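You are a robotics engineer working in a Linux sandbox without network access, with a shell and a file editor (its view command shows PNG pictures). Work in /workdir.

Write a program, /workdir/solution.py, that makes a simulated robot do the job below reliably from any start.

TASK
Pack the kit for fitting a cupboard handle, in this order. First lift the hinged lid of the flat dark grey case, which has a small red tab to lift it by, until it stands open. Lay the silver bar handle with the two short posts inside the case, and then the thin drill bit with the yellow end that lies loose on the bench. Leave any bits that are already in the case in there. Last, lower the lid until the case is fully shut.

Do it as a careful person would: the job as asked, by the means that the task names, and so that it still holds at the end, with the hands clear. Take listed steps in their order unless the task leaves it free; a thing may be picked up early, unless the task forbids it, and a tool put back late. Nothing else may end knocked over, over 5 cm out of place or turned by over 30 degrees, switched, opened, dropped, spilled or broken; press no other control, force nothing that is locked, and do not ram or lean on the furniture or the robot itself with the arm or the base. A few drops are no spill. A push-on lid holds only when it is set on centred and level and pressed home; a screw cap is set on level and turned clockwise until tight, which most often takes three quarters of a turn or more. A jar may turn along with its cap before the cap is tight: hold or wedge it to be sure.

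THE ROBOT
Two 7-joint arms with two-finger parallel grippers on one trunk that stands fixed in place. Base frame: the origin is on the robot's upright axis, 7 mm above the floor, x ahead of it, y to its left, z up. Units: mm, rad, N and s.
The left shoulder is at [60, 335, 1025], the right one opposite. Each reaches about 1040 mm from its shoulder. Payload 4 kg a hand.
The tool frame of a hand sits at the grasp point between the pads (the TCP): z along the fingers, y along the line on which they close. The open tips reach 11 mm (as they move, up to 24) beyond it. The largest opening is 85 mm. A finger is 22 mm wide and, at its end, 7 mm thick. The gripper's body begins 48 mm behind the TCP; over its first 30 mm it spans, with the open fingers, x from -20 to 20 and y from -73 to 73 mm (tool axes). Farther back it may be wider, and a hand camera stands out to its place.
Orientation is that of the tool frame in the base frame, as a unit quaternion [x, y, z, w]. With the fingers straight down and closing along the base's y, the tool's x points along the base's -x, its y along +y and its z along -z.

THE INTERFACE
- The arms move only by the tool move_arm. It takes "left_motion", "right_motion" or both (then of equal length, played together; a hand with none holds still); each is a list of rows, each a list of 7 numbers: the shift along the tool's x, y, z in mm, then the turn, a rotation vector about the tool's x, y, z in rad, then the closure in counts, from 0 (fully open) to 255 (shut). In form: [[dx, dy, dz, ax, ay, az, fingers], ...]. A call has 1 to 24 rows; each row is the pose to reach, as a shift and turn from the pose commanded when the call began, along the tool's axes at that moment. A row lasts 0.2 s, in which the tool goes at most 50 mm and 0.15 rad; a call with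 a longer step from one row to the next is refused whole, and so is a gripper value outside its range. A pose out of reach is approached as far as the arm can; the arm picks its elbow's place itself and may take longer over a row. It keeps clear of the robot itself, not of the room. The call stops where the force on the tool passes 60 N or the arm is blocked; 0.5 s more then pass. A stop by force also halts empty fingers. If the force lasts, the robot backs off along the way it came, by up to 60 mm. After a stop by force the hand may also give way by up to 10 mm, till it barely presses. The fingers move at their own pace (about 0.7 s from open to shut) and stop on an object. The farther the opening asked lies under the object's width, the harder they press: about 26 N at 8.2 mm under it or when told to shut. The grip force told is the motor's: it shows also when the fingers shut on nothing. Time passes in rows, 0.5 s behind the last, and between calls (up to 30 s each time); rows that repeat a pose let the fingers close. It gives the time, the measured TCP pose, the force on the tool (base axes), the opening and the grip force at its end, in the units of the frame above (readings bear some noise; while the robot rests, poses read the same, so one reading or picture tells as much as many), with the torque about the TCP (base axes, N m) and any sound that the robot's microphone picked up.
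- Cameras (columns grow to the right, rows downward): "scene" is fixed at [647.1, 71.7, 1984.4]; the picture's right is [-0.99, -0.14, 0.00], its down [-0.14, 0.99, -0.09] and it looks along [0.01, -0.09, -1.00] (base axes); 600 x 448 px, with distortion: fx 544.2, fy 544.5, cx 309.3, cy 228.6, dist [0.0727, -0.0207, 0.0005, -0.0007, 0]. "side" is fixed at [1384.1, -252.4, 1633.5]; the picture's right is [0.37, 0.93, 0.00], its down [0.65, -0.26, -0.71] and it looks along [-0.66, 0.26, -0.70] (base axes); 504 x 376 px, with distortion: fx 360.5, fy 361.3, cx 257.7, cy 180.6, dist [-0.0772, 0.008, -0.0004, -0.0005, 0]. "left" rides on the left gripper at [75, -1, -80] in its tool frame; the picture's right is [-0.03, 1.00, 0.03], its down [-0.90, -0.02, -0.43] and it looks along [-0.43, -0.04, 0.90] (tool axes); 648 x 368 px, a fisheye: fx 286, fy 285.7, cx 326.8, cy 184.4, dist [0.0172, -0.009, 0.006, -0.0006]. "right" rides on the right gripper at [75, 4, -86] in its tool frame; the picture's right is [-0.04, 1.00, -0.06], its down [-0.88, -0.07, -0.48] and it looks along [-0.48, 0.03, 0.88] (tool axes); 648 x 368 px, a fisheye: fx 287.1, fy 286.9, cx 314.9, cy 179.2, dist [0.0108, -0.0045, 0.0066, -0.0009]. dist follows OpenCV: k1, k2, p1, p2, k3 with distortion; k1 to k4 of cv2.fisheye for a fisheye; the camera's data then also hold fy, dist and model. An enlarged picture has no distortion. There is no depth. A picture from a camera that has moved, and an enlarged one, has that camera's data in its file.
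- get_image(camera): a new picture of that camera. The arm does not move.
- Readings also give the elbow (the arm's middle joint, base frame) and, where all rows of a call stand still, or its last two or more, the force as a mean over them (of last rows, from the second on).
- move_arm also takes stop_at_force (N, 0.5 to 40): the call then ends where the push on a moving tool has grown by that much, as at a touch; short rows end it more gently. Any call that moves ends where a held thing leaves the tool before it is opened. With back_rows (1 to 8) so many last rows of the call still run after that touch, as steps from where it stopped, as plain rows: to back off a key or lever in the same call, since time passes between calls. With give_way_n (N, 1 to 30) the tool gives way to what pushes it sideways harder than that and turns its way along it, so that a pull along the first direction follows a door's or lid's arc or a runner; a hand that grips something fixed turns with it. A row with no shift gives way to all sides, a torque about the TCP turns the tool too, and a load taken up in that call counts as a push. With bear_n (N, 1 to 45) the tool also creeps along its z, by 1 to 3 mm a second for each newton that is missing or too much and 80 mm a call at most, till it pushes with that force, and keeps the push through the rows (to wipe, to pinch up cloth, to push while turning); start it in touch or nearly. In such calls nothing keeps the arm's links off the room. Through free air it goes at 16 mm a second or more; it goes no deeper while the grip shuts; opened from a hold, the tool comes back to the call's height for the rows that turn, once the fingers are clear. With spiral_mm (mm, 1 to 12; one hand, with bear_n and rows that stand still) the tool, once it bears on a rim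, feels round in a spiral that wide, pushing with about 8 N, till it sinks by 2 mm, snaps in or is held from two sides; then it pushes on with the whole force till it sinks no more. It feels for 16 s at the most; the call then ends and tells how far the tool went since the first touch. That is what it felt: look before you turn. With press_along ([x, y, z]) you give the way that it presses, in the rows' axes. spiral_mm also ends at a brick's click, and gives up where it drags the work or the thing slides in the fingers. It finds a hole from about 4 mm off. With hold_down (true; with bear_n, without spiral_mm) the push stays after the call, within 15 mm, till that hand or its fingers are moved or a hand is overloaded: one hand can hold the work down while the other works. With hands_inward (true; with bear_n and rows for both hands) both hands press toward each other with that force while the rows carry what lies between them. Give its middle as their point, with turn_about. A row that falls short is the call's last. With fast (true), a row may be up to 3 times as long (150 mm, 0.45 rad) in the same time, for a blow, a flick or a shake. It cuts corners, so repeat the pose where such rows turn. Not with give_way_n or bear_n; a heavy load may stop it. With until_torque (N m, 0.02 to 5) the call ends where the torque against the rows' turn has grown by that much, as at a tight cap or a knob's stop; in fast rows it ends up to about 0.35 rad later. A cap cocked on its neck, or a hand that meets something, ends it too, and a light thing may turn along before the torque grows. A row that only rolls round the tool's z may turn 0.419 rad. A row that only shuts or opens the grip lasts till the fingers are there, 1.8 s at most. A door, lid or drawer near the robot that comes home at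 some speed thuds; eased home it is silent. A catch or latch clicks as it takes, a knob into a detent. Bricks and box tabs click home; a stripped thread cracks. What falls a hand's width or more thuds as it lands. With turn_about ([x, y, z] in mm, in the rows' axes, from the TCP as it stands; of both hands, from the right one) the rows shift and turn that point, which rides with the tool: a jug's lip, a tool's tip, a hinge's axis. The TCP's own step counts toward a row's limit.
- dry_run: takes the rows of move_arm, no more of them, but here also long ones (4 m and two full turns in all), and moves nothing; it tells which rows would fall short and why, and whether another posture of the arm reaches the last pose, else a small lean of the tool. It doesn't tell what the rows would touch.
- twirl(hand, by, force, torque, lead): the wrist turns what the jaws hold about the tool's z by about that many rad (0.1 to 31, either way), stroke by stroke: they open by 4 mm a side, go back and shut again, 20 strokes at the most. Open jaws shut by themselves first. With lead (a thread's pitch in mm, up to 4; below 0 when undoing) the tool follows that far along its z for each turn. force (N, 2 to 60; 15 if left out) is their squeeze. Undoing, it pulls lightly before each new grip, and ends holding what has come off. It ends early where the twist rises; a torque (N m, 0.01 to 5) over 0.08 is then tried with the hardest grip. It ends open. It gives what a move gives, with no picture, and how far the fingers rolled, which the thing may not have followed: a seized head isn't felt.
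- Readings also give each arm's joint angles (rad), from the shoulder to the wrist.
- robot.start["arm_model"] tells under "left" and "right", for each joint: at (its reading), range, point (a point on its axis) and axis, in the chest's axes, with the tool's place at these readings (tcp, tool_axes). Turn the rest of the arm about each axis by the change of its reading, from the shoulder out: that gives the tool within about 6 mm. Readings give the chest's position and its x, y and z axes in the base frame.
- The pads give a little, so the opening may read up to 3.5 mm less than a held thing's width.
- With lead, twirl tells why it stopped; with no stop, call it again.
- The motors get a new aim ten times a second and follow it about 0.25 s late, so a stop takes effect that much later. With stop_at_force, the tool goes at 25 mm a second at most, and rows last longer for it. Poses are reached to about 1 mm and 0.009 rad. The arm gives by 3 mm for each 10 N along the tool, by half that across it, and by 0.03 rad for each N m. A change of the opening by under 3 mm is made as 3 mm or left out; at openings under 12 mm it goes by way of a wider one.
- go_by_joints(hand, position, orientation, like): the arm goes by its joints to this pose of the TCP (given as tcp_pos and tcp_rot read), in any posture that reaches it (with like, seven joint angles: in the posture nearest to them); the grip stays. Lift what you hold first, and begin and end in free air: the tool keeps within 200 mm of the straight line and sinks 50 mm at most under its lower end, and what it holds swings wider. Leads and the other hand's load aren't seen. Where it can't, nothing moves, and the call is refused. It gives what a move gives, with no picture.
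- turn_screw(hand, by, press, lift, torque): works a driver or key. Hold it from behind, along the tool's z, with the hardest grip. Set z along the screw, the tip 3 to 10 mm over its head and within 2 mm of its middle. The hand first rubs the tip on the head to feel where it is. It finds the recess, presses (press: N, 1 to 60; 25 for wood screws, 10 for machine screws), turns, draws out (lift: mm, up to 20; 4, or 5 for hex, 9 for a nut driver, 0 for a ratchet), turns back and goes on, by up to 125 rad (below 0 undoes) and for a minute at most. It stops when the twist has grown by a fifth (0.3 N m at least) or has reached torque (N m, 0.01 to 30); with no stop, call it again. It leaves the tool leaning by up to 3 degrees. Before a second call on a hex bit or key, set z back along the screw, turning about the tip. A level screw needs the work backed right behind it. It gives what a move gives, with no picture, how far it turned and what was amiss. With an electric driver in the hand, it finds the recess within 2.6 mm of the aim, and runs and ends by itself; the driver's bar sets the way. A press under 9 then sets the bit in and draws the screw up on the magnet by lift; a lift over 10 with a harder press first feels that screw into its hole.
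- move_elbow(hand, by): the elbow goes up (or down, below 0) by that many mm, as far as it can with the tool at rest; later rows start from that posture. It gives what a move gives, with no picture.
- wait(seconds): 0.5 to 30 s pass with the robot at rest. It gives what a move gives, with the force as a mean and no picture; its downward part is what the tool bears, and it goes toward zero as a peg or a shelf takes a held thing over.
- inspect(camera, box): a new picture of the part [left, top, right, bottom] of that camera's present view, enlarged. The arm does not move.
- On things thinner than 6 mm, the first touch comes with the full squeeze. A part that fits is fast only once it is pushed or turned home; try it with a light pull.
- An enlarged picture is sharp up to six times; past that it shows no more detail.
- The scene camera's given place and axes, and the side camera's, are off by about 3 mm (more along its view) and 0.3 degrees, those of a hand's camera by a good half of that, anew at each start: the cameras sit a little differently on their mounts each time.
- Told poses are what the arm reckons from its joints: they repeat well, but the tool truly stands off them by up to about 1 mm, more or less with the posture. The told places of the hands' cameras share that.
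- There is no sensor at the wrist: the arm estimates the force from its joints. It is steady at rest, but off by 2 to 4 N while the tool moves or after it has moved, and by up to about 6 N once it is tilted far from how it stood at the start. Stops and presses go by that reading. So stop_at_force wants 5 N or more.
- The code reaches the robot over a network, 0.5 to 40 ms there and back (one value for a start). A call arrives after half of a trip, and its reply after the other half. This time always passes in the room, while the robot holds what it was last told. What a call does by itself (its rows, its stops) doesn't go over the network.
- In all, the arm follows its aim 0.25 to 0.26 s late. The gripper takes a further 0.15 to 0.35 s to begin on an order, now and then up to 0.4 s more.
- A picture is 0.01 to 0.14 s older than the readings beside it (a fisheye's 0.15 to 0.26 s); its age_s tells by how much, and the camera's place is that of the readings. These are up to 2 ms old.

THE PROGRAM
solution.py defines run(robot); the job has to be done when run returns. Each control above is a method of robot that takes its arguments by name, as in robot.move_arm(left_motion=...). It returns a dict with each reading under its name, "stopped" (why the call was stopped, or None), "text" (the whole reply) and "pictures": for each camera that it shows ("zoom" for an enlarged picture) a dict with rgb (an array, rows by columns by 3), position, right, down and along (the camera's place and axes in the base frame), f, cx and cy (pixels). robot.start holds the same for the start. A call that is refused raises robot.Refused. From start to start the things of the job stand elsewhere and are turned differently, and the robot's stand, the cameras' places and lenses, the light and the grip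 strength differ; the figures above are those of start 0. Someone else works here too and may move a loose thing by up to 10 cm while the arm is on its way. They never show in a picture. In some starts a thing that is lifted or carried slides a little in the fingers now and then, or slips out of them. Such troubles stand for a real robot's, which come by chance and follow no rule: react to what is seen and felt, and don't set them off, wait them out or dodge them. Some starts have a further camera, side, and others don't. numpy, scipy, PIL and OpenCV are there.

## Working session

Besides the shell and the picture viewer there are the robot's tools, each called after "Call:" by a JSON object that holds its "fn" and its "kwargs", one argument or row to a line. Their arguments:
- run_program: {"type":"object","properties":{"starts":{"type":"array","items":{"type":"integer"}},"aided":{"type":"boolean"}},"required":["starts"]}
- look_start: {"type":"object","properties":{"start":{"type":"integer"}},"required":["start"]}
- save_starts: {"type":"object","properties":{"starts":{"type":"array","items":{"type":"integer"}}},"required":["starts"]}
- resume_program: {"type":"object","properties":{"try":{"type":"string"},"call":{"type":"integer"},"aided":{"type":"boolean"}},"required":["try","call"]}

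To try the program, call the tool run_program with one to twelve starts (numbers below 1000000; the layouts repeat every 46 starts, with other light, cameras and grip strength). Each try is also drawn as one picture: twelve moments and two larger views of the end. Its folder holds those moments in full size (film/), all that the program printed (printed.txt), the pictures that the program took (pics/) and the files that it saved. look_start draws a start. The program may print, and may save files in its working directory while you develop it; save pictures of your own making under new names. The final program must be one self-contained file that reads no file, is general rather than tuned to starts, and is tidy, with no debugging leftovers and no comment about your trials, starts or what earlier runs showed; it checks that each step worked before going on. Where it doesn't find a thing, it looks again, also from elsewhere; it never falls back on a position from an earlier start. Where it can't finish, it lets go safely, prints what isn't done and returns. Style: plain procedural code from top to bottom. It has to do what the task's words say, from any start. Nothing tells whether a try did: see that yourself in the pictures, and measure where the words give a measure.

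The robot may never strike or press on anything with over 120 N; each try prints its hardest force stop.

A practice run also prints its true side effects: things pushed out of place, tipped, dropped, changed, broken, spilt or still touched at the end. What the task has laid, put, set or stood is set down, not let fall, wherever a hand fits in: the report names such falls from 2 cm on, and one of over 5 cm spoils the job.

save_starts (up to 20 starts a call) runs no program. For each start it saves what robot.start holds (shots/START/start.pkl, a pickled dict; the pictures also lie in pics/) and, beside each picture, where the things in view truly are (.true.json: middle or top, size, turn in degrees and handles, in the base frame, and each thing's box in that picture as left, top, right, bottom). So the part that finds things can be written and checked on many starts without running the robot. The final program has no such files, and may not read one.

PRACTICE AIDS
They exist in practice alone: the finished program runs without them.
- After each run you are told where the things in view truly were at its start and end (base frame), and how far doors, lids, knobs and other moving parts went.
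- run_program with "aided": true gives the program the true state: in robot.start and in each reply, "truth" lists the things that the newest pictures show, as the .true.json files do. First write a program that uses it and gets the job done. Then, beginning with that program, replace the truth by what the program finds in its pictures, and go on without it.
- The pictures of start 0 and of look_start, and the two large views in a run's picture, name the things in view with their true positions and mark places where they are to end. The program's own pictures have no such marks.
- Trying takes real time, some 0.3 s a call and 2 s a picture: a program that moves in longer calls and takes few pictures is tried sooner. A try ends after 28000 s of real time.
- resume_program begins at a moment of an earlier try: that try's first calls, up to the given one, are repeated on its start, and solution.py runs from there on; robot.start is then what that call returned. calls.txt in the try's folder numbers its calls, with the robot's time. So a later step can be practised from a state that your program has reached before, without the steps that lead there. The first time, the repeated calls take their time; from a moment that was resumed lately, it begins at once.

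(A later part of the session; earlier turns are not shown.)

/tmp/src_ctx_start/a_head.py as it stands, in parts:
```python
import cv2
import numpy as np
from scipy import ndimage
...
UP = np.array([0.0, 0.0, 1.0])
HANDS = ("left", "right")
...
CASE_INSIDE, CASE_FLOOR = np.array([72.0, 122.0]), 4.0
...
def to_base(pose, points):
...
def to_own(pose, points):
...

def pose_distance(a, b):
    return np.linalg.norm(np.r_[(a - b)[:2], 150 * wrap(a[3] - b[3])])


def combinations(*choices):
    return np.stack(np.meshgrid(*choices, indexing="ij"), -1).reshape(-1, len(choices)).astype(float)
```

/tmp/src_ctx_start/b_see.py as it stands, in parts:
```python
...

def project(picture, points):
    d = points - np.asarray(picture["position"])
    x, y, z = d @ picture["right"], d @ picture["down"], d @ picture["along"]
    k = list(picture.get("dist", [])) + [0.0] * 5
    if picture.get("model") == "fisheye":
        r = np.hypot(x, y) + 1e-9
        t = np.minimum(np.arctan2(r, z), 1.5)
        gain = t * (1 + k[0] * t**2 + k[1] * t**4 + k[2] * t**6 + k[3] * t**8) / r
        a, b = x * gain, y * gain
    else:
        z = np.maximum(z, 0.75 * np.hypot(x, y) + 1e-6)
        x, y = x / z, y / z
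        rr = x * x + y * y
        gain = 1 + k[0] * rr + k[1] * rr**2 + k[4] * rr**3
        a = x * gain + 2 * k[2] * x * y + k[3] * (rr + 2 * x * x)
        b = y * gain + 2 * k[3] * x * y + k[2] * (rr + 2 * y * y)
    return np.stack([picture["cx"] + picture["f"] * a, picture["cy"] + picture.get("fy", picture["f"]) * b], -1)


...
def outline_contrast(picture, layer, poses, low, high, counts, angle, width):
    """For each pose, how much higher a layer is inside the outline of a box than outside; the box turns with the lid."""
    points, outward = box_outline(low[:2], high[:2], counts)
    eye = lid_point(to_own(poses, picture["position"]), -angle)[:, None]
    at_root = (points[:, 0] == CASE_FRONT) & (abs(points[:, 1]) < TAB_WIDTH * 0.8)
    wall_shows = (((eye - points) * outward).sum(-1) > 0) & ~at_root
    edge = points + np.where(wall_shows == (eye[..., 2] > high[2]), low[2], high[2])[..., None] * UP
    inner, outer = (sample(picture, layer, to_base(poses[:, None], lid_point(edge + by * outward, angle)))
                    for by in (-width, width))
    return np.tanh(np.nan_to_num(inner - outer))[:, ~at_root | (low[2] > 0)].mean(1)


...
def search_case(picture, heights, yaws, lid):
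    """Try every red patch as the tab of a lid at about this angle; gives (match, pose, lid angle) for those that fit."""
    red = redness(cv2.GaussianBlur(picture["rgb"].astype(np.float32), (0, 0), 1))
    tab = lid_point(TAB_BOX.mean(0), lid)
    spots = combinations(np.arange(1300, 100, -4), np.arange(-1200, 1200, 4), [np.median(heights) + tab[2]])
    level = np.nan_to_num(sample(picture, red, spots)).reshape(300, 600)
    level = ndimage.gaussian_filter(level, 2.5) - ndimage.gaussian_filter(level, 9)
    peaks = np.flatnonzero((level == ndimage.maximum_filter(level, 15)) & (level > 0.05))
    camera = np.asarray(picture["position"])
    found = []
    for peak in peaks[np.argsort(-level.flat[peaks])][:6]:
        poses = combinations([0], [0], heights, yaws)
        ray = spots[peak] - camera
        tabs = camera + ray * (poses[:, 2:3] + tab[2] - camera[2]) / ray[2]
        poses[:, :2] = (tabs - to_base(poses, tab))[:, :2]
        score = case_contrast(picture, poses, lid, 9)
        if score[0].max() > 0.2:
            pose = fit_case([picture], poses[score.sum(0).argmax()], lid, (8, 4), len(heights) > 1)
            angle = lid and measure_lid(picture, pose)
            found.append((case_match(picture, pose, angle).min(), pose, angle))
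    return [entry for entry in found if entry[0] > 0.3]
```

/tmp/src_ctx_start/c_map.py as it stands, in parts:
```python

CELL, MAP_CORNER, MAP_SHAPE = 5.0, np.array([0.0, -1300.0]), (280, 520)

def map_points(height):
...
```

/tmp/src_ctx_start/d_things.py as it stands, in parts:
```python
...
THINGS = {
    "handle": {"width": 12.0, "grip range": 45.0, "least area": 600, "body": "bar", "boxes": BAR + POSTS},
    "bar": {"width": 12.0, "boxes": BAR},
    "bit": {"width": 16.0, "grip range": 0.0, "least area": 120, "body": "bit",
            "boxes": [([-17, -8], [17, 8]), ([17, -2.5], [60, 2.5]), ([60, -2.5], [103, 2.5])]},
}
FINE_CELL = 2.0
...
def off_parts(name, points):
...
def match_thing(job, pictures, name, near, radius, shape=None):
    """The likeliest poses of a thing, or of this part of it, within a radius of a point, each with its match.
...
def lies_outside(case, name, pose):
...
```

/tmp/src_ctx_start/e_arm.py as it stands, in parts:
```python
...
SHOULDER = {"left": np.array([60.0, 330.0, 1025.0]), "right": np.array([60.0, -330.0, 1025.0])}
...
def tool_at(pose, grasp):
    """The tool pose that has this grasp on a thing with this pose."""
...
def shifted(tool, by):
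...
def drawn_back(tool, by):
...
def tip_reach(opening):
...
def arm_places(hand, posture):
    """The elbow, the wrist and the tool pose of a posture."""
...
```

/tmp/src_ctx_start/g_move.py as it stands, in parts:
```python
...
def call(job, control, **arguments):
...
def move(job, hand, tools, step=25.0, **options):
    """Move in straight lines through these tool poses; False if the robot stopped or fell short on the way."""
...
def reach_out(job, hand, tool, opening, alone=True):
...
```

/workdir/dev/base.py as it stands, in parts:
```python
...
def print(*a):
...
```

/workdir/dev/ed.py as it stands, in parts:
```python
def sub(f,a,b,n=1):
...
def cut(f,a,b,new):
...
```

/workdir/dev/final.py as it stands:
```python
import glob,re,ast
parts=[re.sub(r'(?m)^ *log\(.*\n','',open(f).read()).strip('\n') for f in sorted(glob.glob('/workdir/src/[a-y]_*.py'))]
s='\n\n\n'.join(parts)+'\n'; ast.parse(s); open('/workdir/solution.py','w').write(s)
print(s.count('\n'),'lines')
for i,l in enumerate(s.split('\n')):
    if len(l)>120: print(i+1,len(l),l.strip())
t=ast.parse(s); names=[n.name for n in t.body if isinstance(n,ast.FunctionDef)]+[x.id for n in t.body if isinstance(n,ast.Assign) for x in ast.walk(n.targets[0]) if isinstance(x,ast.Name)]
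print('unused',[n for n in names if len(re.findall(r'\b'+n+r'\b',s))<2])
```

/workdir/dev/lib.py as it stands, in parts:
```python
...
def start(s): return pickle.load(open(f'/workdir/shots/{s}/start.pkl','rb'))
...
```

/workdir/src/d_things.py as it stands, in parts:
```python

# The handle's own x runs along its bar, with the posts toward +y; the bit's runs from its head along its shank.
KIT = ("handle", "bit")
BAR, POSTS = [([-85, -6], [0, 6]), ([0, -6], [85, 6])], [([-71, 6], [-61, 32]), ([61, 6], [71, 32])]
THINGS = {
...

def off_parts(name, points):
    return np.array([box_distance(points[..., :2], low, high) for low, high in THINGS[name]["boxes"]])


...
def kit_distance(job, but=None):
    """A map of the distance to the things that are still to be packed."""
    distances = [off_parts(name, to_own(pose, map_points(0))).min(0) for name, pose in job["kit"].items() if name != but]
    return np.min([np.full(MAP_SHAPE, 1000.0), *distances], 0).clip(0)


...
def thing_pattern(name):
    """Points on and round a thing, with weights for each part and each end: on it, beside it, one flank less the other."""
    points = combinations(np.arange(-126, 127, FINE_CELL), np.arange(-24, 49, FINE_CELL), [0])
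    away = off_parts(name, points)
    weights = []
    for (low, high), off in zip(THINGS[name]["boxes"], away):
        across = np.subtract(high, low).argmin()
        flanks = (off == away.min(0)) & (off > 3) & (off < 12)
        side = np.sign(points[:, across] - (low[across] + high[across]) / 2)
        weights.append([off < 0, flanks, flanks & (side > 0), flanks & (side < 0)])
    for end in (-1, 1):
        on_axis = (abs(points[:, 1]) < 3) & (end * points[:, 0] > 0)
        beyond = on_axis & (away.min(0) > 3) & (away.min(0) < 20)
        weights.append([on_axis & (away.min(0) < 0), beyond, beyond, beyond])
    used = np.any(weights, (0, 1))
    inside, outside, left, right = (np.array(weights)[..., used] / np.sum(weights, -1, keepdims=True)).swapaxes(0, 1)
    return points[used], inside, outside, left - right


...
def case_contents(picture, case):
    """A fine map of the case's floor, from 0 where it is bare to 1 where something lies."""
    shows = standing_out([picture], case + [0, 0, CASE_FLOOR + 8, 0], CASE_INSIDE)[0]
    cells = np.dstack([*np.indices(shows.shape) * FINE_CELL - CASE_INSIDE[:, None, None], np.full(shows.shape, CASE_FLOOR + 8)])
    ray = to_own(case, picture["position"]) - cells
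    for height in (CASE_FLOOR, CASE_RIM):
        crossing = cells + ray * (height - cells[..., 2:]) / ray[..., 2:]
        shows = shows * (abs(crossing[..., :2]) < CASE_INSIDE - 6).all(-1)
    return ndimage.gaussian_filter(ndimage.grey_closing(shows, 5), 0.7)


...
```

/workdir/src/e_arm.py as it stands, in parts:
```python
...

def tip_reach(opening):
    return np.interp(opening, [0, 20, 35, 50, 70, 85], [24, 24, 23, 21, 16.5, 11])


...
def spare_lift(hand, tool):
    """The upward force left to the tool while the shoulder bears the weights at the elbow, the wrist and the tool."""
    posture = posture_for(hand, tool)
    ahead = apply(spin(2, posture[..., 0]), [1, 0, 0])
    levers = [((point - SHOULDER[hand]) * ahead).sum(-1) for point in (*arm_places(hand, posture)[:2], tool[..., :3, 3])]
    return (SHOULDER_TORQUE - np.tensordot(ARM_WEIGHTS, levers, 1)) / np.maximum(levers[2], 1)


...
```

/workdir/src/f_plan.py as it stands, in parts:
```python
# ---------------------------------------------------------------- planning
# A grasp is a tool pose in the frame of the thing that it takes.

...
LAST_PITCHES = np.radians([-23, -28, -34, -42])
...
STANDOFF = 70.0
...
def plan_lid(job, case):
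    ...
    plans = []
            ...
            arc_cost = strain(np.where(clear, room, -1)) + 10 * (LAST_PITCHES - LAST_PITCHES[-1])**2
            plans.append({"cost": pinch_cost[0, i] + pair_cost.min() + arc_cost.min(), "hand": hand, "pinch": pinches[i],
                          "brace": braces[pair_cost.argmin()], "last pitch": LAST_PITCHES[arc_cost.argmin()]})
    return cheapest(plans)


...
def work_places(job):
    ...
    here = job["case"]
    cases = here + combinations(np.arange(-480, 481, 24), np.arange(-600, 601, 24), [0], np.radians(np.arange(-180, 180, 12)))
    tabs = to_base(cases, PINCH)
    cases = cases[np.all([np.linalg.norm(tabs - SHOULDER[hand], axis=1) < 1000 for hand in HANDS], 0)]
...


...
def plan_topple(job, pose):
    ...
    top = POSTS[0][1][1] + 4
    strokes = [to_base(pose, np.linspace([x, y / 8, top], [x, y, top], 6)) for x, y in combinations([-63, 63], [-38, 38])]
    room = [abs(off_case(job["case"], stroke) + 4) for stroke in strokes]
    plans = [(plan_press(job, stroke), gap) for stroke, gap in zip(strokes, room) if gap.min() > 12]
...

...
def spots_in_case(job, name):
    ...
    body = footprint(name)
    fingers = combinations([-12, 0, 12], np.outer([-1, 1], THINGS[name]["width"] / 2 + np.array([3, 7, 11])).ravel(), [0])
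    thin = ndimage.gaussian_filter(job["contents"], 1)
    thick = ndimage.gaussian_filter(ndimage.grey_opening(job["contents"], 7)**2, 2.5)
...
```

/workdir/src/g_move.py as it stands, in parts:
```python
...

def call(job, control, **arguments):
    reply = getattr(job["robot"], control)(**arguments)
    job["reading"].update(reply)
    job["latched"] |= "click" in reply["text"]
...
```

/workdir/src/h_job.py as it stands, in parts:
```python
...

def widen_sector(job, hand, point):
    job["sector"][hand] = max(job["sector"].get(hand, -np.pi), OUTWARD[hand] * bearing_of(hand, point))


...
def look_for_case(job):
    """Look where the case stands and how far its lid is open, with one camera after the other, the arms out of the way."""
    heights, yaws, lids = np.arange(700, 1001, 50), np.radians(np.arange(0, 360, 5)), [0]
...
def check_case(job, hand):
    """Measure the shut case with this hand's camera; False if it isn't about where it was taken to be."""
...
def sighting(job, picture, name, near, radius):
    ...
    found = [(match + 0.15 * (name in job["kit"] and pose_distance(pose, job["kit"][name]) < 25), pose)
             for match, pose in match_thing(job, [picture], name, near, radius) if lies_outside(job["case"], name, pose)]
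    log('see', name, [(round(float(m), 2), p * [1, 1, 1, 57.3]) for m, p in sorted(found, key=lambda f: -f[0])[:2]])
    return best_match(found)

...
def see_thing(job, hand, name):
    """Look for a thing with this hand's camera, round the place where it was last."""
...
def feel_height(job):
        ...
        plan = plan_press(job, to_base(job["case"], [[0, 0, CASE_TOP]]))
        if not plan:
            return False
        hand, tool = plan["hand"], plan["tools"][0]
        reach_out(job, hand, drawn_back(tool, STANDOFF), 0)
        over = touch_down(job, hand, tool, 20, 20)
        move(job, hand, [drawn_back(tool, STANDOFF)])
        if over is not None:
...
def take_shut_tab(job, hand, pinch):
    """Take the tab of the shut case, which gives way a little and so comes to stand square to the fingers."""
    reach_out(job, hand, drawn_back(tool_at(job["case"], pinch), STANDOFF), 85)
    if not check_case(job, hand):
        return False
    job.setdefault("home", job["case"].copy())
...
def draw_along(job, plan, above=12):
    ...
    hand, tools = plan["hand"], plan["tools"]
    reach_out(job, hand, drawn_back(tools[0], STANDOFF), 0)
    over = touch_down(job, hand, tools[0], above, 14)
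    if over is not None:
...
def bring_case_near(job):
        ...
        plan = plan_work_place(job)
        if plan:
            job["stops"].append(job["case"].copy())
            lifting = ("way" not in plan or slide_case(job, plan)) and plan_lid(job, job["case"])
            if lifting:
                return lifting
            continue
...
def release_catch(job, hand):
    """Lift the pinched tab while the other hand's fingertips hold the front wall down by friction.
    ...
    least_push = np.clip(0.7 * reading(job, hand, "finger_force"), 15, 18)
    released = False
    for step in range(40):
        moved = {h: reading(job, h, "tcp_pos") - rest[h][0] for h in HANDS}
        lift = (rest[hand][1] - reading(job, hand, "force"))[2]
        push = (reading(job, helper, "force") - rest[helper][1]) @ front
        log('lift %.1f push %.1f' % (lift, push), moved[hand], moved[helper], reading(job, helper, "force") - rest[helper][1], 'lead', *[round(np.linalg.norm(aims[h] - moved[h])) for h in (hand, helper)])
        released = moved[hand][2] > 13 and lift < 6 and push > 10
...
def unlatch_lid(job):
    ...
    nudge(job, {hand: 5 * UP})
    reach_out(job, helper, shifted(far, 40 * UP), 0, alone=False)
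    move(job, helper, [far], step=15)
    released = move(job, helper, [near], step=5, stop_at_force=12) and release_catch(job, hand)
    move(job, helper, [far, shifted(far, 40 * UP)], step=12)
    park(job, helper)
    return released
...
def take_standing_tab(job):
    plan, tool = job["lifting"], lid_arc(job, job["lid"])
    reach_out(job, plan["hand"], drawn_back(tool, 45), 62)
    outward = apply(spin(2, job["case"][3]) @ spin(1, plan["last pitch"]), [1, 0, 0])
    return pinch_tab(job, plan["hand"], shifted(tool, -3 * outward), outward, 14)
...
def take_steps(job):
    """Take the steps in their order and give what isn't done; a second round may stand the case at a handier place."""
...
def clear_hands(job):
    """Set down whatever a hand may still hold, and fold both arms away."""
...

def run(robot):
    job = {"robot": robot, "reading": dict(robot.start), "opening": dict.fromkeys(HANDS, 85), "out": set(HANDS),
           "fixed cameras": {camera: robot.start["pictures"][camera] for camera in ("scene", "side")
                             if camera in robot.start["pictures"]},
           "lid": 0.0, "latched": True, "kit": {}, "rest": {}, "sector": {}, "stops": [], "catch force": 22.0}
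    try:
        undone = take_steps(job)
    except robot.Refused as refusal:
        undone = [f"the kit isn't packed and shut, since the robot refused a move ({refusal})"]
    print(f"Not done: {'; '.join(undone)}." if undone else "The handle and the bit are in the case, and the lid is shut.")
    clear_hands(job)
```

```bash
cd /workdir; grep -E "go_b.*(stopped|reach)|REFUSED" runs/02[2-9]*/log.txt runs/0[3-5]*/log.txt | cut -c1-60,130-260 | sort | uniq -c | head; cd dev; python3 - <<'E'
from ed import *
A,B,C,D,E_,F,G,H=['src/'+n for n in 'a_head.py b_see.py c_map.py d_things.py e_arm.py f_plan.py g_move.py h_job.py'.split()]
sub(A,'import cv2\n','''"""Pack the cupboard handle kit: open the case, lay in the bar handle and then the drill bit, and shut the case.

The case is loose, so one hand holds it down while the other lifts the lid off its catch. Where the hands can't both
reach it, it is slid nearer by its tab and put back afterwards. The dict `job` holds what is known so far; see run().
Lengths are in mm, angles in rad and forces in N.
"""
import cv2
''')
sub(A,'''def pose_distance(a, b):
''','''def pose_distance(a, b):
    """The distance between two poses, in which a turn counts by the way that it moves the ends of a thing."""
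''')
sub(A,'''def combinations(*choices):
''','''def combinations(*choices):
    """One row for each way to pick one value from each of the choices."""
''')
sub(B,'''def project(picture, points):
''','''def project(picture, points):
    """The column and row at which points of the base frame show in a picture."""
''')
sub(B,'how much higher a layer is inside the outline of a box than outside; the box turns with the lid.','how much higher a layer is inside a box\'s outline than outside; the box turns with the lid.')
sub(B,'gives (match, pose, lid angle) for those that fit.','gives (match, pose, lid angle) where it fits.')
sub(C,'CELL, MAP_CORNER,','''# ---------------------------------------------------------------- maps of the bench, seen from above

CELL, MAP_CORNER,''')
sub(D,"# The handle's own x","# ---------------------------------------------------------------- the things to pack\n# The handle's own x")
sub(D,'along its shank.\n','along its shank.\n\n')
sub(D,'''    distances = [off_parts(name, to_own(pose, map_points(0))).min(0) for name, pose in job["kit"].items() if name != but]
''','''    points = map_points(0)
    distances = [off_parts(name, to_own(pose, points)).min(0) for name, pose in job["kit"].items() if name != but]
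''')
sub(D,'with weights for each part and each end: on it, beside it, one flank less the other.','with weights for each part and end: on it, beside it, one flank less the other.')
sub(D,'''    cells = np.dstack([*np.indices(shows.shape) * FINE_CELL - CASE_INSIDE[:, None, None], np.full(shows.shape, CASE_FLOOR + 8)])
''','''    x, y = np.indices(shows.shape) * FINE_CELL - CASE_INSIDE[:, None, None]
    cells = np.dstack([x, y, np.full(shows.shape, CASE_FLOOR + 8)])
''')
sub(D,'''def off_parts(name, points):
''','''def off_parts(name, points):
    """For each box of a thing, how far points of the thing's own frame lie outside it, seen from above."""
''')
sub(E_,'''    levers = [((point - SHOULDER[hand]) * ahead).sum(-1) for point in (*arm_places(hand, posture)[:2], tool[..., :3, 3])]
''','''    elbow, wrist, _ = arm_places(hand, posture)
    levers = [((point - SHOULDER[hand]) * ahead).sum(-1) for point in (elbow, wrist, tool[..., :3, 3])]
''')
sub(E_,'''def tip_reach(opening):
''','''def tip_reach(opening):
    """How far the fingertips reach beyond the TCP at this opening."""
''')
sub(F,'''            plans.append({"cost": pinch_cost[0, i] + pair_cost.min() + arc_cost.min(), "hand": hand, "pinch": pinches[i],
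                          "brace": braces[pair_cost.argmin()], "last pitch": LAST_PITCHES[arc_cost.argmin()]})
''','''            plans.append({"cost": pinch_cost[0, i] + pair_cost.min() + arc_cost.min(), "hand": hand,
                          "pinch": pinches[i], "brace": braces[pair_cost.argmin()],
                          "last pitch": LAST_PITCHES[arc_cost.argmin()]})
''')
sub(F,'''    cases = here + combinations(np.arange(-480, 481, 24), np.arange(-600, 601, 24), [0], np.radians(np.arange(-180, 180, 12)))
''','''    turns = np.radians(np.arange(-180, 180, 12))
    cases = here + combinations(np.arange(-480, 481, 24), np.arange(-600, 601, 24), [0], turns)
''')
sub(F,'''    strokes = [to_base(pose, np.linspace([x, y / 8, top], [x, y, top], 6)) for x, y in combinations([-63, 63], [-38, 38])]
''','''    strokes = [to_base(pose, np.linspace([x, y / 8, top], [x, y, top], 6)) for x in (-63, 63) for y in (-38, 38)]
''')
sub(F,'''    fingers = combinations([-12, 0, 12], np.outer([-1, 1], THINGS[name]["width"] / 2 + np.array([3, 7, 11])).ravel(), [0])
''','''    beside = THINGS[name]["width"] / 2 + np.array([3, 7, 11])
    fingers = combinations([-12, 0, 12], np.r_[-beside, beside], [0])
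''')
sub(F,'# A grasp is a tool pose in the frame of the thing that it takes.','# A grasp is a tool pose in the frame of the thing that it takes. A plan is a dict with a cost, or None.')
sub(G,'''def call(job, control, **arguments):
''','''def call(job, control, **arguments):
    """Use a control of the robot, keep its readings and listen for the catch."""
''')
sub(H,'with one camera after the other, the arms out of the way.','with one camera after the other.')
sub(H,'''             for match, pose in match_thing(job, [picture], name, near, radius) if lies_outside(job["case"], name, pose)]
''','''             for match, pose in match_thing(job, [picture], name, near, radius)
             if lies_outside(job["case"], name, pose)]
''')
sub(H,'''def widen_sector(job, hand, point):
''','''def widen_sector(job, hand, point):
    """Note that the room is free for this arm as far outward as this point."""
''')
sub(H,'''        if not plan:
            return False
        hand, tool = plan["hand"], plan["tools"][0]
        reach_out(job, hand, drawn_back(tool, STANDOFF), 0)
''','''        if not plan:
            return False
        hand, tool = plan["hand"], plan["tools"][0]
        if not reach_out(job, hand, drawn_back(tool, STANDOFF), 0):
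            continue
''')
sub(H,'''    reach_out(job, hand, drawn_back(tool_at(job["case"], pinch), STANDOFF), 85)
    if not check_case(job, hand):
''','''    if not (reach_out(job, hand, drawn_back(tool_at(job["case"], pinch), STANDOFF), 85) and check_case(job, hand)):
''')
sub(H,'''    reach_out(job, hand, drawn_back(tools[0], STANDOFF), 0)
''','''    if not reach_out(job, hand, drawn_back(tools[0], STANDOFF), 0):
        return False
''')
sub(H,'''    reach_out(job, helper, shifted(far, 40 * UP), 0, alone=False)
    move(job, helper, [far], step=15)
    released = move(job, helper, [near], step=5, stop_at_force=12) and release_catch(job, hand)
    move(job, helper, [far, shifted(far, 40 * UP)], step=12)
''','''    released = False
    if reach_out(job, helper, shifted(far, 40 * UP), 0, alone=False):
        braced = move(job, helper, [far], step=15) and move(job, helper, [near], step=5, stop_at_force=12)
        released = braced and release_catch(job, hand)
        move(job, helper, [far, shifted(far, 40 * UP)], step=12)
''')
sub(H,'''    reach_out(job, plan["hand"], drawn_back(tool, 45), 62)
    outward''','''    if not reach_out(job, plan["hand"], drawn_back(tool, 45), 62):
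        return False
    outward''')
sub(H,'''        if plan:
            first = tool_at(expected, plan["grasp"]) if transfer else plan["tools"][0]
            reach_out(job, plan["hand"], drawn_back(first, STANDOFF), 85)
        if not (plan and (see_thing(job, plan["hand"], name) or confirmed)):
''','''        ready = False
        if plan:
            first = tool_at(expected, plan["grasp"]) if transfer else plan["tools"][0]
            ready = reach_out(job, plan["hand"], drawn_back(first, STANDOFF), 85)
        if not (ready and (see_thing(job, plan["hand"], name) or confirmed)):
''')
cut(H,'def run(robot):',None,'''def run(robot):
    pictures = robot.start["pictures"]
    job = {
        "robot": robot,
        "reading": dict(robot.start),
        "fixed cameras": {camera: pictures[camera] for camera in ("scene", "side") if camera in pictures},
        "opening": dict.fromkeys(HANDS, 85),  # what each gripper was last asked for
        "out": set(HANDS),                    # the arms that aren't folded away
        "rest": {},                           # the bearing of each arm when folded away
        "sector": {},                         # how far outward each arm may swing
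        "kit": {},                            # the poses of the things that are still to be packed
        "stops": [],                          # the poses from which the case was slid on
        "lid": 0.0,                           # the lid's angle
        "latched": True,
        "catch force": 22.0,                  # the lift that the arm at the tab should have to spare
    }
    try:
        undone = take_steps(job)
    except (robot.Refused, ValueError) as error:
        undone = [f"the kit isn't packed and shut, since the work broke off ({error})"]
    if undone:
        print(f"Not done: {'; '.join(undone)}.")
    else:
        print("The handle and the bit are in the case, and the lid is shut.")
    clear_hands(job)
''')
E
cd ..; python3 dev/final.py; dev/build.sh dev/tail.py; cat dev/sm.py
```

```text
     81 runs/024_start18/log.txt:  REFUSED go_by_joints ['left'] it 
      1 runs/034_start36/log.txt:  1 go_b l n0 t3 [ 369.2  259.3 1182. ] {'dq': 2.05} ['the left forearm leant on something, up to 54 N', 'hardest press of base, trunk or arm so far: 47 N', 'stops so
      5 runs/044_start29/log.txt:  REFUSED go_by_joints ['right'] it
1643 lines
unused []
1731 solution.py
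import sys,re,glob
for d in sys.argv[1:]:
    L=open(d+'/log.txt').read().split('\n'); o=[]; peak=0
    for l in L:
        w=l.split()
        if l.startswith('=== STEP'): o.append('|'+w[2][:3].upper())
        elif l.startswith('lift'): peak=max(peak,float(w[1]))
        elif l.startswith('release_catch'): o.append('rel%s%.0f'%(w[3][0],peak)); peak=0
        elif l.startswith('lid seen'): o.append('lid%s/%s(%.1f)'%(w[2],lid,float(w[3])))
        elif l.startswith('  PIC'): lid=l.split('lid ')[1].split()[0]; o+=['scene'] if w[2]=='scene' and len(o)>1 and o[-1]!='scene' and '|FEE' in o else []
        elif l.startswith('laid'): o.append('laid%.0f'%float(w[1]))
        elif l.startswith('shows'): o.append('sh%.0f'%float(w[1]))
        elif l.startswith('pressed'): o.append('pr%.1f'%float(w[1]))
        elif l.startswith('flush'): o.append('fl'+w[1][:4])
        elif l.startswith('see fallen'): o.append('fallen'+w[2]+'/'+w[3])
        elif l.startswith('see') and '|FEE' in o: m=re.search(r'\((-?[\d.]+),',l); o.append('s'+(m.group(1) if m else '-'))
        elif l.startswith('slide_case'): o.append('slide'+w[3][0])
        elif l.startswith('draw_along'): o.append('draw'+w[3][0])
        elif l.startswith('plan') and 'None' in l[:40]: o.append('no'+w[0][5:9])
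        elif '-> False' in l or '-> None' in l: o.append('!'+w[0])
        elif 'REFUSED' in l: o.append('ref')
        elif 'held thing left' in l: o.append('SLIP@'+w[0])
        elif 'blocked' in l or 'its limit' in l: o.append('STOP@'+w[0])
        elif 'out of reach' in l: o.append('REACH@'+w[0])
        elif 'thud' in l: o.append('THUD@'+w[0])
        elif l.startswith('NOTE'): o.append(l[5:])
    print(d.split('start')[-1]+':',' '.join(o[2:]),open(d+'/printed.txt').read().strip()[-200:])
```

Call:
{"fn": "run_program", "kwargs": {
  "starts": [1048,1052,1012,1013,1014,1015,1016,1017,1018,1019,1020,1021]
}}

```text
start 1048: the program ran to its end; ended at 317 s after 139 calls; force stops 0; side effects: none; picture: runs/054_start1048/film.png
truly, at the start (base frame, mm): bit case lid middle [630.0, 143.0, 885.0], turned to -0.0 degrees (shut 0.0, open 100.0); bar handle middle [716.0, -129.0, 851.0], turned 78.0 degrees; bit case top [630.0, 141.0, 850.0], turned 168.0 degrees; drill bit middle [526.0, -137.0, 854.0], turned -150.0 degrees; bit case middle [630.0, 141.0, 864.0], turned 168.0 degrees
truly, at the end (base frame, mm): bit case lid middle [629.0, 142.0, 885.0], turned to -0.0 degrees (shut 0.0, open 100.0); bar handle middle [645.0, 176.0, 859.0], turned 167.0 degrees; bit case top [628.0, 141.0, 850.0], turned 167.0 degrees; drill bit middle [579.0, 147.0, 858.0], turned -13.0 degrees; screw box middle [17.0, 635.0, 1233.0], turned -3.0 degrees
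truly, parts that move: bit case lid turns from 0 (shut) to 100 (open) degrees: -0 at the start, -0 to 99.6 on the way, -0 at the end
The handle and the bit are in the case, and the lid is shut.

start 1052: the program ran to its end; ended at 397 s after 167 calls; force stops 0; side effects: none; picture: runs/054_start1052/film.png
truly, at the start (base frame, mm): bit case lid middle [510.0, 839.0, 891.0], turned to -0.0 degrees (shut 0.0, open 100.0); bar handle middle [595.0, 487.0, 858.0], turned -85.0 degrees; bit case top [510.0, 838.0, 855.0], turned 160.0 degrees; drill bit middle [329.0, 425.0, 859.0], turned -57.0 degrees
truly, at the end (base frame, mm): bit case lid middle [508.0, 840.0, 891.0], turned to -0.0 degrees (shut 0.0, open 100.0); bar handle middle [526.0, 871.0, 866.0], turned 159.0 degrees; bit case top [507.0, 839.0, 855.0], turned 159.0 degrees; drill bit middle [459.0, 853.0, 863.0], turned -21.0 degrees
truly, parts that move: bit case lid turns from 0 (shut) to 100 (open) degrees: -0 at the start, -0 to 100 on the way, -0 at the end
The handle and the bit are in the case, and the lid is shut.

start 1012: the program ran to its end; ended at 374 s after 165 calls; force stops 0; side effects: none; picture: runs/054_start1012/film.png
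truly, at the start (base frame, mm): bit case lid middle [854.0, 122.0, 883.0], turned to -0.0 degrees (shut 0.0, open 100.0); bar handle middle [973.0, -231.0, 849.0], turned 44.0 degrees; bit case top [855.0, 123.0, 847.0], turned -51.0 degrees; drill bit middle [762.0, -238.0, 851.0], turned 76.0 degrees
truly, at the end (base frame, mm): bit case lid middle [855.0, 120.0, 883.0], turned to -0.0 degrees (shut 0.0, open 100.0); bar handle middle [823.0, 104.0, 853.0], turned -53.0 degrees; bit case top [856.0, 121.0, 847.0], turned -53.0 degrees; drill bit middle [819.0, 158.0, 855.0], turned -36.0 degrees; sealant cartridge middle [87.0, 571.0, 901.0], turned -1.0 degrees; spray can middle [-8.0, 582.0, 1293.0], turned -1.0 degrees
truly, parts that move: bit case lid turns from 0 (shut) to 100 (open) degrees: -0 at the start, -0 to 99.4 on the way, -0 at the end
The handle and the bit are in the case, and the lid is shut.

start 1013: the program ran to its end; ended at 310 s after 141 calls; force stops 0; side effects: none; picture: runs/054_start1013/film.png
truly, at the start (base frame, mm): bit case lid middle [698.0, 96.0, 885.0], turned to -0.0 degrees (shut 0.0, open 100.0); bar handle middle [558.0, -177.0, 851.0], turned -12.0 degrees; bit case top [696.0, 96.0, 849.0], turned 89.0 degrees; drill bit middle [512.0, -236.0, 853.0], turned -179.0 degrees
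truly, at the end (base frame, mm): bit case lid middle [699.0, 97.0, 885.0], turned to -0.0 degrees (shut 0.0, open 100.0); bar handle middle [735.0, 88.0, 855.0], turned 89.0 degrees; bit case top [697.0, 97.0, 849.0], turned 89.0 degrees; drill bit middle [702.0, 147.0, 857.0], turned -106.0 degrees; screw box middle [31.0, 606.0, 1233.0], turned -1.0 degrees; sealant cartridge middle [17.0, 559.0, 903.0], turned 2.0 degrees
truly, parts that move: bit case lid turns from 0 (shut) to 100 (open) degrees: -0 at the start, -0 to 100 on the way, -0 at the end
The handle and the bit are in the case, and the lid is shut.

start 1014: the program ran to its end; ended at 309 s after 141 calls; force stops 0; side effects: none; picture: runs/054_start1014/film.png
truly, at the start (base frame, mm): bit case lid middle [770.0, 91.0, 886.0], turned to -0.0 degrees (shut 0.0, open 100.0); bar handle middle [867.0, -223.0, 852.0], turned -168.0 degrees; bit case top [770.0, 92.0, 850.0], turned 21.0 degrees; drill bit middle [596.0, -131.0, 854.0], turned -156.0 degrees
truly, at the end (base frame, mm): bit case lid middle [769.0, 87.0, 886.0], turned to -0.0 degrees (shut 0.0, open 100.0); bar handle middle [777.0, 49.0, 856.0], turned 22.0 degrees; bit case top [768.0, 88.0, 850.0], turned 22.0 degrees; drill bit middle [818.0, 104.0, 858.0], turned -173.0 degrees; screw box middle [78.0, 679.0, 1234.0], turned -8.0 degrees
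truly, parts that move: bit case lid turns from 0 (shut) to 100 (open) degrees: -0 at the start, -0 to 99.8 on the way, -0 at the end
The handle and the bit are in the case, and the lid is shut.

start 1015: the program ran to its end; ended at 322 s after 146 calls; force stops 0; side effects: none; picture: runs/054_start1015/film.png
truly, at the start (base frame, mm): bit case lid middle [673.0, 110.0, 895.0], turned to -0.0 degrees (shut 0.0, open 100.0); bar handle middle [803.0, -175.0, 861.0], turned -81.0 degrees; bit case top [674.0, 109.0, 859.0], turned -129.0 degrees; drill bit middle [576.0, -168.0, 863.0], turned -165.0 degrees
truly, at the end (base frame, mm): bit case lid middle [677.0, 108.0, 895.0], turned to -0.0 degrees (shut 0.0, open 100.0); bar handle middle [656.0, 138.0, 869.0], turned -128.0 degrees; bit case top [678.0, 107.0, 859.0], turned -128.0 degrees; drill bit middle [646.0, 60.0, 867.0], turned 52.0 degrees; sealant cartridge middle [42.0, 552.0, 913.0], turned -2.0 degrees
truly, parts that move: bit case lid turns from 0 (shut) to 100 (open) degrees: -0 at the start, -0 to 98 on the way, -0 at the end
The handle and the bit are in the case, and the lid is shut.

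start 1016: the program ran to its end; ended at 306 s after 140 calls; force stops 0; side effects: none; picture: runs/054_start1016/film.png
truly, at the start (base frame, mm): bit case lid middle [747.0, 216.0, 882.0], turned to -0.0 degrees (shut 0.0, open 100.0); bar handle middle [744.0, -12.0, 848.0], turned 174.0 degrees; bit case top [747.0, 218.0, 846.0], turned 3.0 degrees; drill bit middle [569.0, -30.0, 850.0], turned 78.0 degrees
truly, at the end (base frame, mm): bit case lid middle [747.0, 216.0, 882.0], turned to -0.0 degrees (shut 0.0, open 100.0); bar handle middle [737.0, 180.0, 856.0], turned 4.0 degrees; bit case top [746.0, 217.0, 846.0], turned 4.0 degrees; drill bit middle [797.0, 227.0, 854.0], turned -176.0 degrees
truly, parts that move: bit case lid turns from 0 (shut) to 100 (open) degrees: -0 at the start, -0 to 100 on the way, -0 at the end
The handle and the bit are in the case, and the lid is shut.

start 1017: the program ran to its end; ended at 308 s after 142 calls; force stops 0; side effects: none; picture: runs/054_start1017/film.png
truly, at the start (base frame, mm): bit case lid middle [806.0, 60.0, 881.0], turned to -0.0 degrees (shut 0.0, open 100.0); bar handle middle [767.0, -214.0, 848.0], turned -137.0 degrees; bit case top [808.0, 60.0, 846.0], turned -89.0 degrees; drill bit middle [562.0, -188.0, 850.0], turned -121.0 degrees
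truly, at the end (base frame, mm): bit case lid middle [808.0, 62.0, 881.0], turned to -0.0 degrees (shut 0.0, open 100.0); bar handle middle [773.0, 65.0, 856.0], turned -89.0 degrees; bit case top [809.0, 62.0, 846.0], turned -88.0 degrees; drill bit middle [816.0, 11.0, 854.0], turned 92.0 degrees; screw box middle [33.0, 596.0, 1229.0], turned -2.0 degrees
truly, parts that move: bit case lid turns from 0 (shut) to 100 (open) degrees: -0 at the start, -0 to 100 on the way, -0 at the end
The handle and the bit are in the case, and the lid is shut.

start 1018: the program ran to its end; ended at 359 s after 182 calls; force stops 0; side effects: none; picture: runs/054_start1018/film.png
truly, at the start (base frame, mm): bit case lid middle [647.0, 54.0, 884.0], turned to -0.0 degrees (shut 0.0, open 100.0); bar handle middle [761.0, -267.0, 850.0], turned 142.0 degrees; bit case top [646.0, 54.0, 848.0], turned 69.0 degrees; drill bit middle [586.0, -144.0, 852.0], turned 23.0 degrees
truly, at the end (base frame, mm): bit case lid middle [647.0, 52.0, 884.0], turned to -0.0 degrees (shut 0.0, open 100.0); bar handle middle [676.0, 29.0, 858.0], turned 68.0 degrees; bit case top [646.0, 53.0, 848.0], turned 69.0 degrees; drill bit middle [659.0, 94.0, 856.0], turned -111.0 degrees; sealant cartridge middle [86.0, 551.0, 901.0], turned -2.0 degrees
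truly, parts that move: bit case lid turns from 0 (shut) to 100 (open) degrees: -0 at the start, -0 to 100 on the way, -0 at the end
The handle and the bit are in the case, and the lid is shut.

start 1019: the program ran to its end; ended at 321 s after 143 calls; force stops 0; side effects: none; picture: runs/054_start1019/film.png
truly, at the start (base frame, mm): bit case lid middle [577.0, 354.0, 891.0], turned to -0.0 degrees (shut 0.0, open 100.0); bar handle middle [709.0, -214.0, 857.0], turned 4.0 degrees; bit case top [578.0, 353.0, 855.0], turned -154.0 degrees; drill bit middle [515.0, 71.0, 859.0], turned 118.0 degrees
truly, at the end (base frame, mm): bit case lid middle [581.0, 353.0, 891.0], turned to -0.0 degrees (shut 0.0, open 100.0); bar handle middle [570.0, 390.0, 861.0], turned -154.0 degrees; bit case top [582.0, 352.0, 855.0], turned -153.0 degrees; drill bit middle [533.0, 323.0, 863.0], turned 27.0 degrees; bit case middle [582.0, 352.0, 869.0], turned -153.0 degrees; drill bit middle [563.0, 361.0, 862.0], turned -152.0 degrees; drill bit middle [595.0, 300.0, 863.0], turned -153.0 degrees; drill bit middle [598.0, 341.0, 863.0], turned -153.0 degrees
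truly, parts that move: bit case lid turns from 0 (shut) to 100 (open) degrees: -0 at the start, -0 to 100 on the way, -0 at the end
The handle and the bit are in the case, and the lid is shut.

start 1020: the program ran to its end; ended at 316 s after 142 calls; force stops 0; side effects: none; picture: runs/054_start1020/film.png
truly, at the start (base frame, mm): bit case lid middle [658.0, 216.0, 885.0], turned to -0.0 degrees (shut 0.0, open 100.0); bar handle middle [666.0, 13.0, 852.0], turned 4.0 degrees; bit case top [657.0, 215.0, 849.0], turned 133.0 degrees; drill bit middle [559.0, -80.0, 853.0], turned 177.0 degrees
truly, at the end (base frame, mm): bit case lid middle [658.0, 217.0, 885.0], turned to -0.0 degrees (shut 0.0, open 100.0); bar handle middle [691.0, 235.0, 856.0], turned 132.0 degrees; bit case top [657.0, 216.0, 849.0], turned 133.0 degrees; drill bit middle [622.0, 247.0, 857.0], turned -47.0 degrees
truly, parts that move: bit case lid turns from 0 (shut) to 100 (open) degrees: -0 at the start, -0 to 100 on the way, -0 at the end
The handle and the bit are in the case, and the lid is shut.

start 1021: the program ran to its end; ended at 377 s after 171 calls; force stops 0; side effects: none; picture: runs/054_start1021/film.png
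truly, at the start (base frame, mm): bit case lid middle [589.0, 168.0, 897.0], turned to -0.0 degrees (shut 0.0, open 100.0); bar handle middle [847.0, -148.0, 863.0], turned -99.0 degrees; bit case top [588.0, 167.0, 861.0], turned 114.0 degrees; drill bit middle [555.0, -81.0, 865.0], turned -16.0 degrees; bit case middle [588.0, 167.0, 875.0], turned 114.0 degrees
truly, at the end (base frame, mm): bit case lid middle [590.0, 168.0, 897.0], turned to -0.0 degrees (shut 0.0, open 100.0); bar handle middle [627.0, 174.0, 871.0], turned 115.0 degrees; bit case top [588.0, 167.0, 861.0], turned 114.0 degrees; drill bit middle [570.0, 217.0, 869.0], turned -81.0 degrees; drill bit middle [537.0, 156.0, 869.0], turned 114.0 degrees; screw box middle [-34.0, 606.0, 1245.0], turned 1.0 degrees; bit case middle [588.0, 167.0, 875.0], turned 114.0 degrees
truly, parts that move: bit case lid turns from 0 (shut) to 100 (open) degrees: -0 at the start, -0 to 100 on the way, -0 at the end
The handle and the bit are in the case, and the lid is shut.
```

```bash
cd /workdir; python3 dev/sm.py runs/054_* | sed 's/The handle and the bit.*/OK/; s/lid\([0-9]*\)\/None/L\1/g' | cut -c1-260
```

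```text
1012: |OPE slideT relT2 L98(0.9) L97(0.9) |HAN scene notran s0.94 drawT s0.86 s0.74 notran s1.04 drawT s1.02 laid8 sh3244 |BIT scene s0.78 laid13 sh1028 |SHU L98(0.7) pr4.1 fl-0.0 |BAC slideT fl-0.0 OK
1013: |OPE slideT relT8 L98(0.9) L98(1.0) |HAN scene s1.0 laid1 sh2868 |BIT scene s0.93 laid1 sh848 |SHU L98(1.0) pr6.0 fl0.06 |BAC slideT fl0.33 OK
1014: |OPE slideT relT4 L97(0.9) L99(0.9) |HAN scene s0.91 laid2 sh2752 |BIT scene s1.03 laid3 sh872 |SHU L98(0.9) fl0.12 |BAC scene !check_case !take_shut_tab slideF slideT fl0.02 OK
1015: |OPE slideT relT2 L97(0.9) L96(0.9) |HAN scene notran s1.02 drawT s0.97 laid6 sh3696 |BIT scene s0.96 laid0 sh864 |SHU L96(0.9) fl-0.2 |BAC slideT fl1.13 OK
1016: |OPE slideT relT9 L98(0.9) L99(0.9) |HAN scene s0.97 laid7 sh2516 |BIT scene s1.01 laid1 sh1196 |SHU L99(0.9) pr6.2 fl0.04 |BAC slideT fl-1.1 OK
1017: |OPE slideT relT5 L98(0.9) L98(0.9) |HAN scene s0.98 laid5 sh3804 |BIT scene s0.91 laid1 sh860 |SHU L99(0.9) pr5.6 fl-0.0 |BAC slideT fl0.27 OK
1018: |OPE slideT relT16 L98(1.0) L99(1.0) |HAN scene s0.81 SLIP@98 laid47 !carry scene fallen0.56/0.34 sh0 scene s0.85 s1.03 laid7 sh3756 |BIT scene s0.88 laid4 sh932 |SHU L100(1.0) pr5.7 fl-1.1 |BAC slideT fl-0.1 OK
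1019: |OPE slideT relT4 L99(0.9) L100(0.9) |HAN scene s0.87 laid5 sh2380 |BIT scene s1.0 laid1 sh1032 |SHU L100(0.8) pr4.2 fl-0.1 |BAC slideT fl-0.1 OK
1020: |OPE slideT relT7 L98(0.9) L99(0.9) |HAN scene s0.91 laid7 sh2736 |BIT scene s0.84 laid3 sh1360 |SHU L99(0.9) pr4.2 fl0.30 |BAC slideT fl0.10 OK
1021: |OPE slideT relT2 L98(1.0) scene L99(0.8) |HAN scene notran s0.8 drawF notran s0.58 scene s0.91 notran s0.76 drawT s0.73 s0.85 laid8 sh3428 |BIT scene s0.89 laid1 sh1116 |SHU L99(0.8) fl-0.1 |BAC slideT fl-1.1 OK
1048: |OPE slideT relT4 L97(0.9) L99(0.9) |HAN scene s0.98 laid6 sh3388 |BIT scene s0.86 laid2 sh1428 |SHU L98(0.9) fl-0.1 |BAC slideT fl0.0 OK
1052: |OPE slideT relT5 L98(0.9) L94(0.9) L100(0.9) L100(0.9) |HAN scene s1.03 laid6 sh3476 |BIT scene s0.98 laid1 sh888 |SHU L99(0.9) !take_standing_tab L100(0.9) pr5.6 fl0.06 |BAC slideT fl0.03 OK
```

View /workdir/runs/054_start1018/film.png

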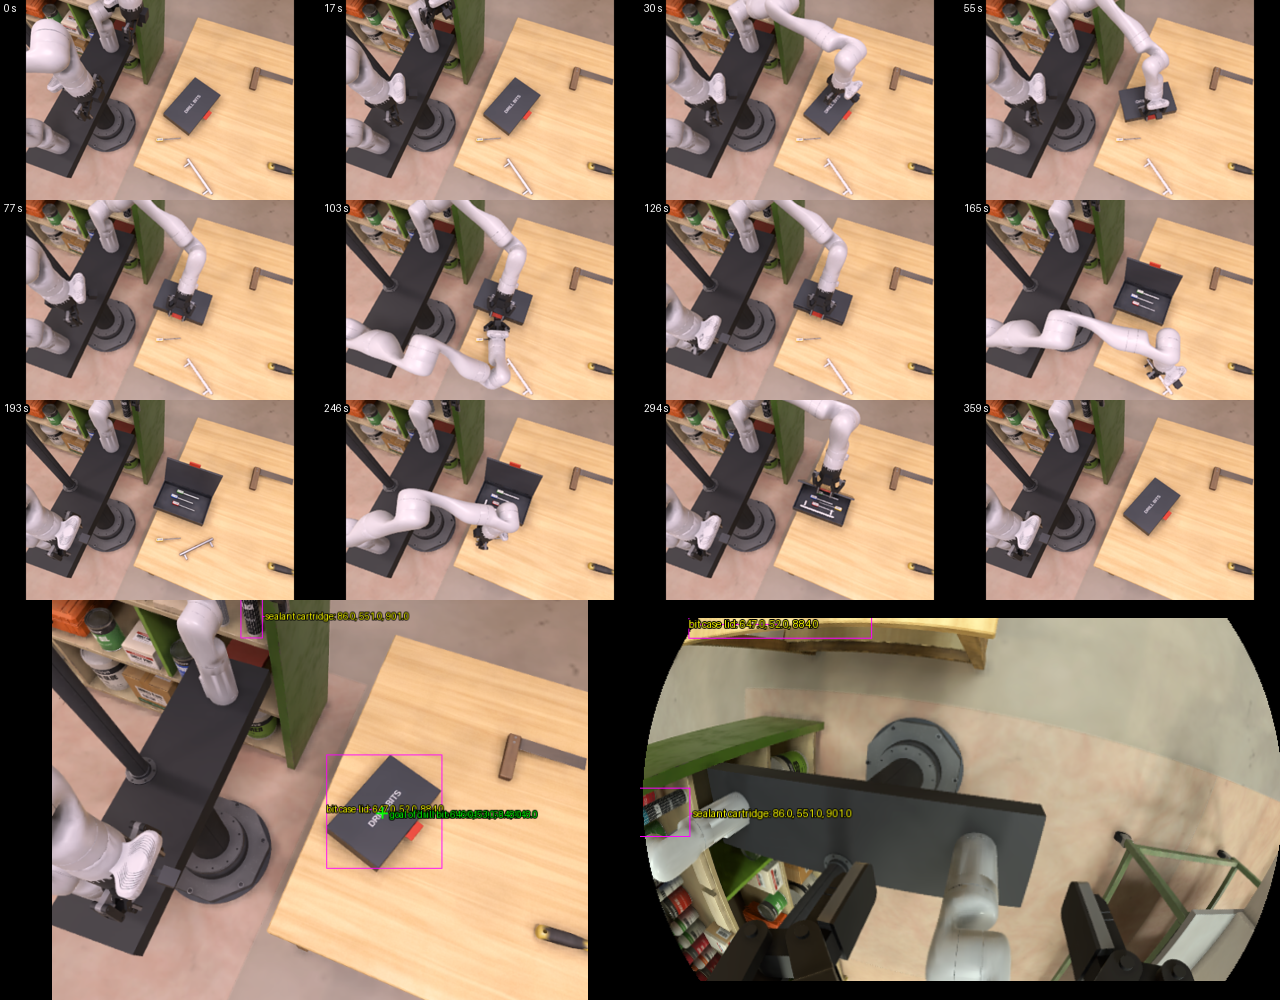

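```bash
cd /workdir; sed -n '/=== STEP back/,$p' runs/054_start1014/log.txt | grep -E "match|check_case|look_for|PIC" | cut -c1-90 | head -9; echo; grep -B8 "take_standing_tab \[\] -> False" runs/054_start1052/log.txt | cut -c1-95,135-290; echo; grep -B8 -A9 "draw_along \[\] -> False" runs/054_start1021/log.txt | grep -E "see|stop_at|PIC"| cut -c1-150
```

```text
  PIC 19 left T case None lid None H None None B None
match [0.6 0.9]
check_case ['left'] -> True case [531.9  55.1 845.9 -93.8] real 475
  PIC 20 left T case None lid None H None None B None
match [0.2 0.7]
  PIC 21 scene T case None lid None H None None B None
look_for_case [] -> True case [527.7  56.3 845.9 -93.7] real 490
check_case ['left'] -> False case [527.7  56.3 845.9 -93.7] real 490
  PIC 22 left T case None lid None H None None B None

lid seen 99 0.92944443
  112 go_b l n0 t268 [ 330.8  729.  1118.5] F [-0.3 -1.5  0.3] w 62.0 0.0 q [ 1.2  0.6 -0.   0.
  113 move l n1 t269 [ 334.7  714.  1106. ] F [-0.3 -1.1  0.9] w 62.0 0.1 q [ 1.1  0.6 -0.1  0.
  114 move l n15 t272 [ 335.5  715.3 1075.3] F [-1.6 -0.4  0.6] w 62.0 0.0 q [ 1.1  0.6 -0.1  1} 
  115 move l n1 t274 [ 335.2  715.6 1075.1] F [-0.4 -0.7 -0.6] w 0.0 30.5 q [ 1.1  0.6 -0.1  1.
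  116 move l n1 t275 [ 335.2  715.6 1075. ] F [-0.4 -0.8 -0.6] w 62.0 0.1 q [ 1.1  0.6 -0.1  1.
  117 move l n1 t276 [ 335.2  715.6 1075. ] F [-0.4 -0.6 -0.5] w 80.0 0.1 q [ 1.1  0.6 -0.1  1.
  118 move l n5 t279 [ 327.6  739.7 1139.2] F [-1.1 -1.1  1.3] w 80.0 0.0 q [ 1.3  0.7 -0.4  0.
take_standing_tab [] -> False case [360.  626.6 851.7 -74.2] real 511

  PIC 15 right T case None lid None H None None B None
see handle [(0.8, array([ 836.7, -146. ,  857.3,  263.7])), (0.36, array([ 836.1, -132.3,  857.3,  256.7]))]
  80 move r n9 t169 [ 838.5 -145.7  882.9] F [-1.1  0.7  4.2] w 0.0 25.9 q [ 0.2  1.   0.   0.8  0.   0.9 -0. ] {'stop_at_force': 7} 
  PIC 16 right T case None lid None H None None B None
see handle [(0.58, array([772.4, -88.4, 857.3, 263.5])), (0.29, array([ 763.9, -105.2,  857.3,   93.9]))]
  PIC 17 scene T case None lid None H None None B None
  PIC 18 scene T case None lid None H None None B None
see handle [(0.91, array([772.2, -87. , 857.3, 263.8])), (0.34, array([770.9, -99.7, 857.3, 266.7]))]
```

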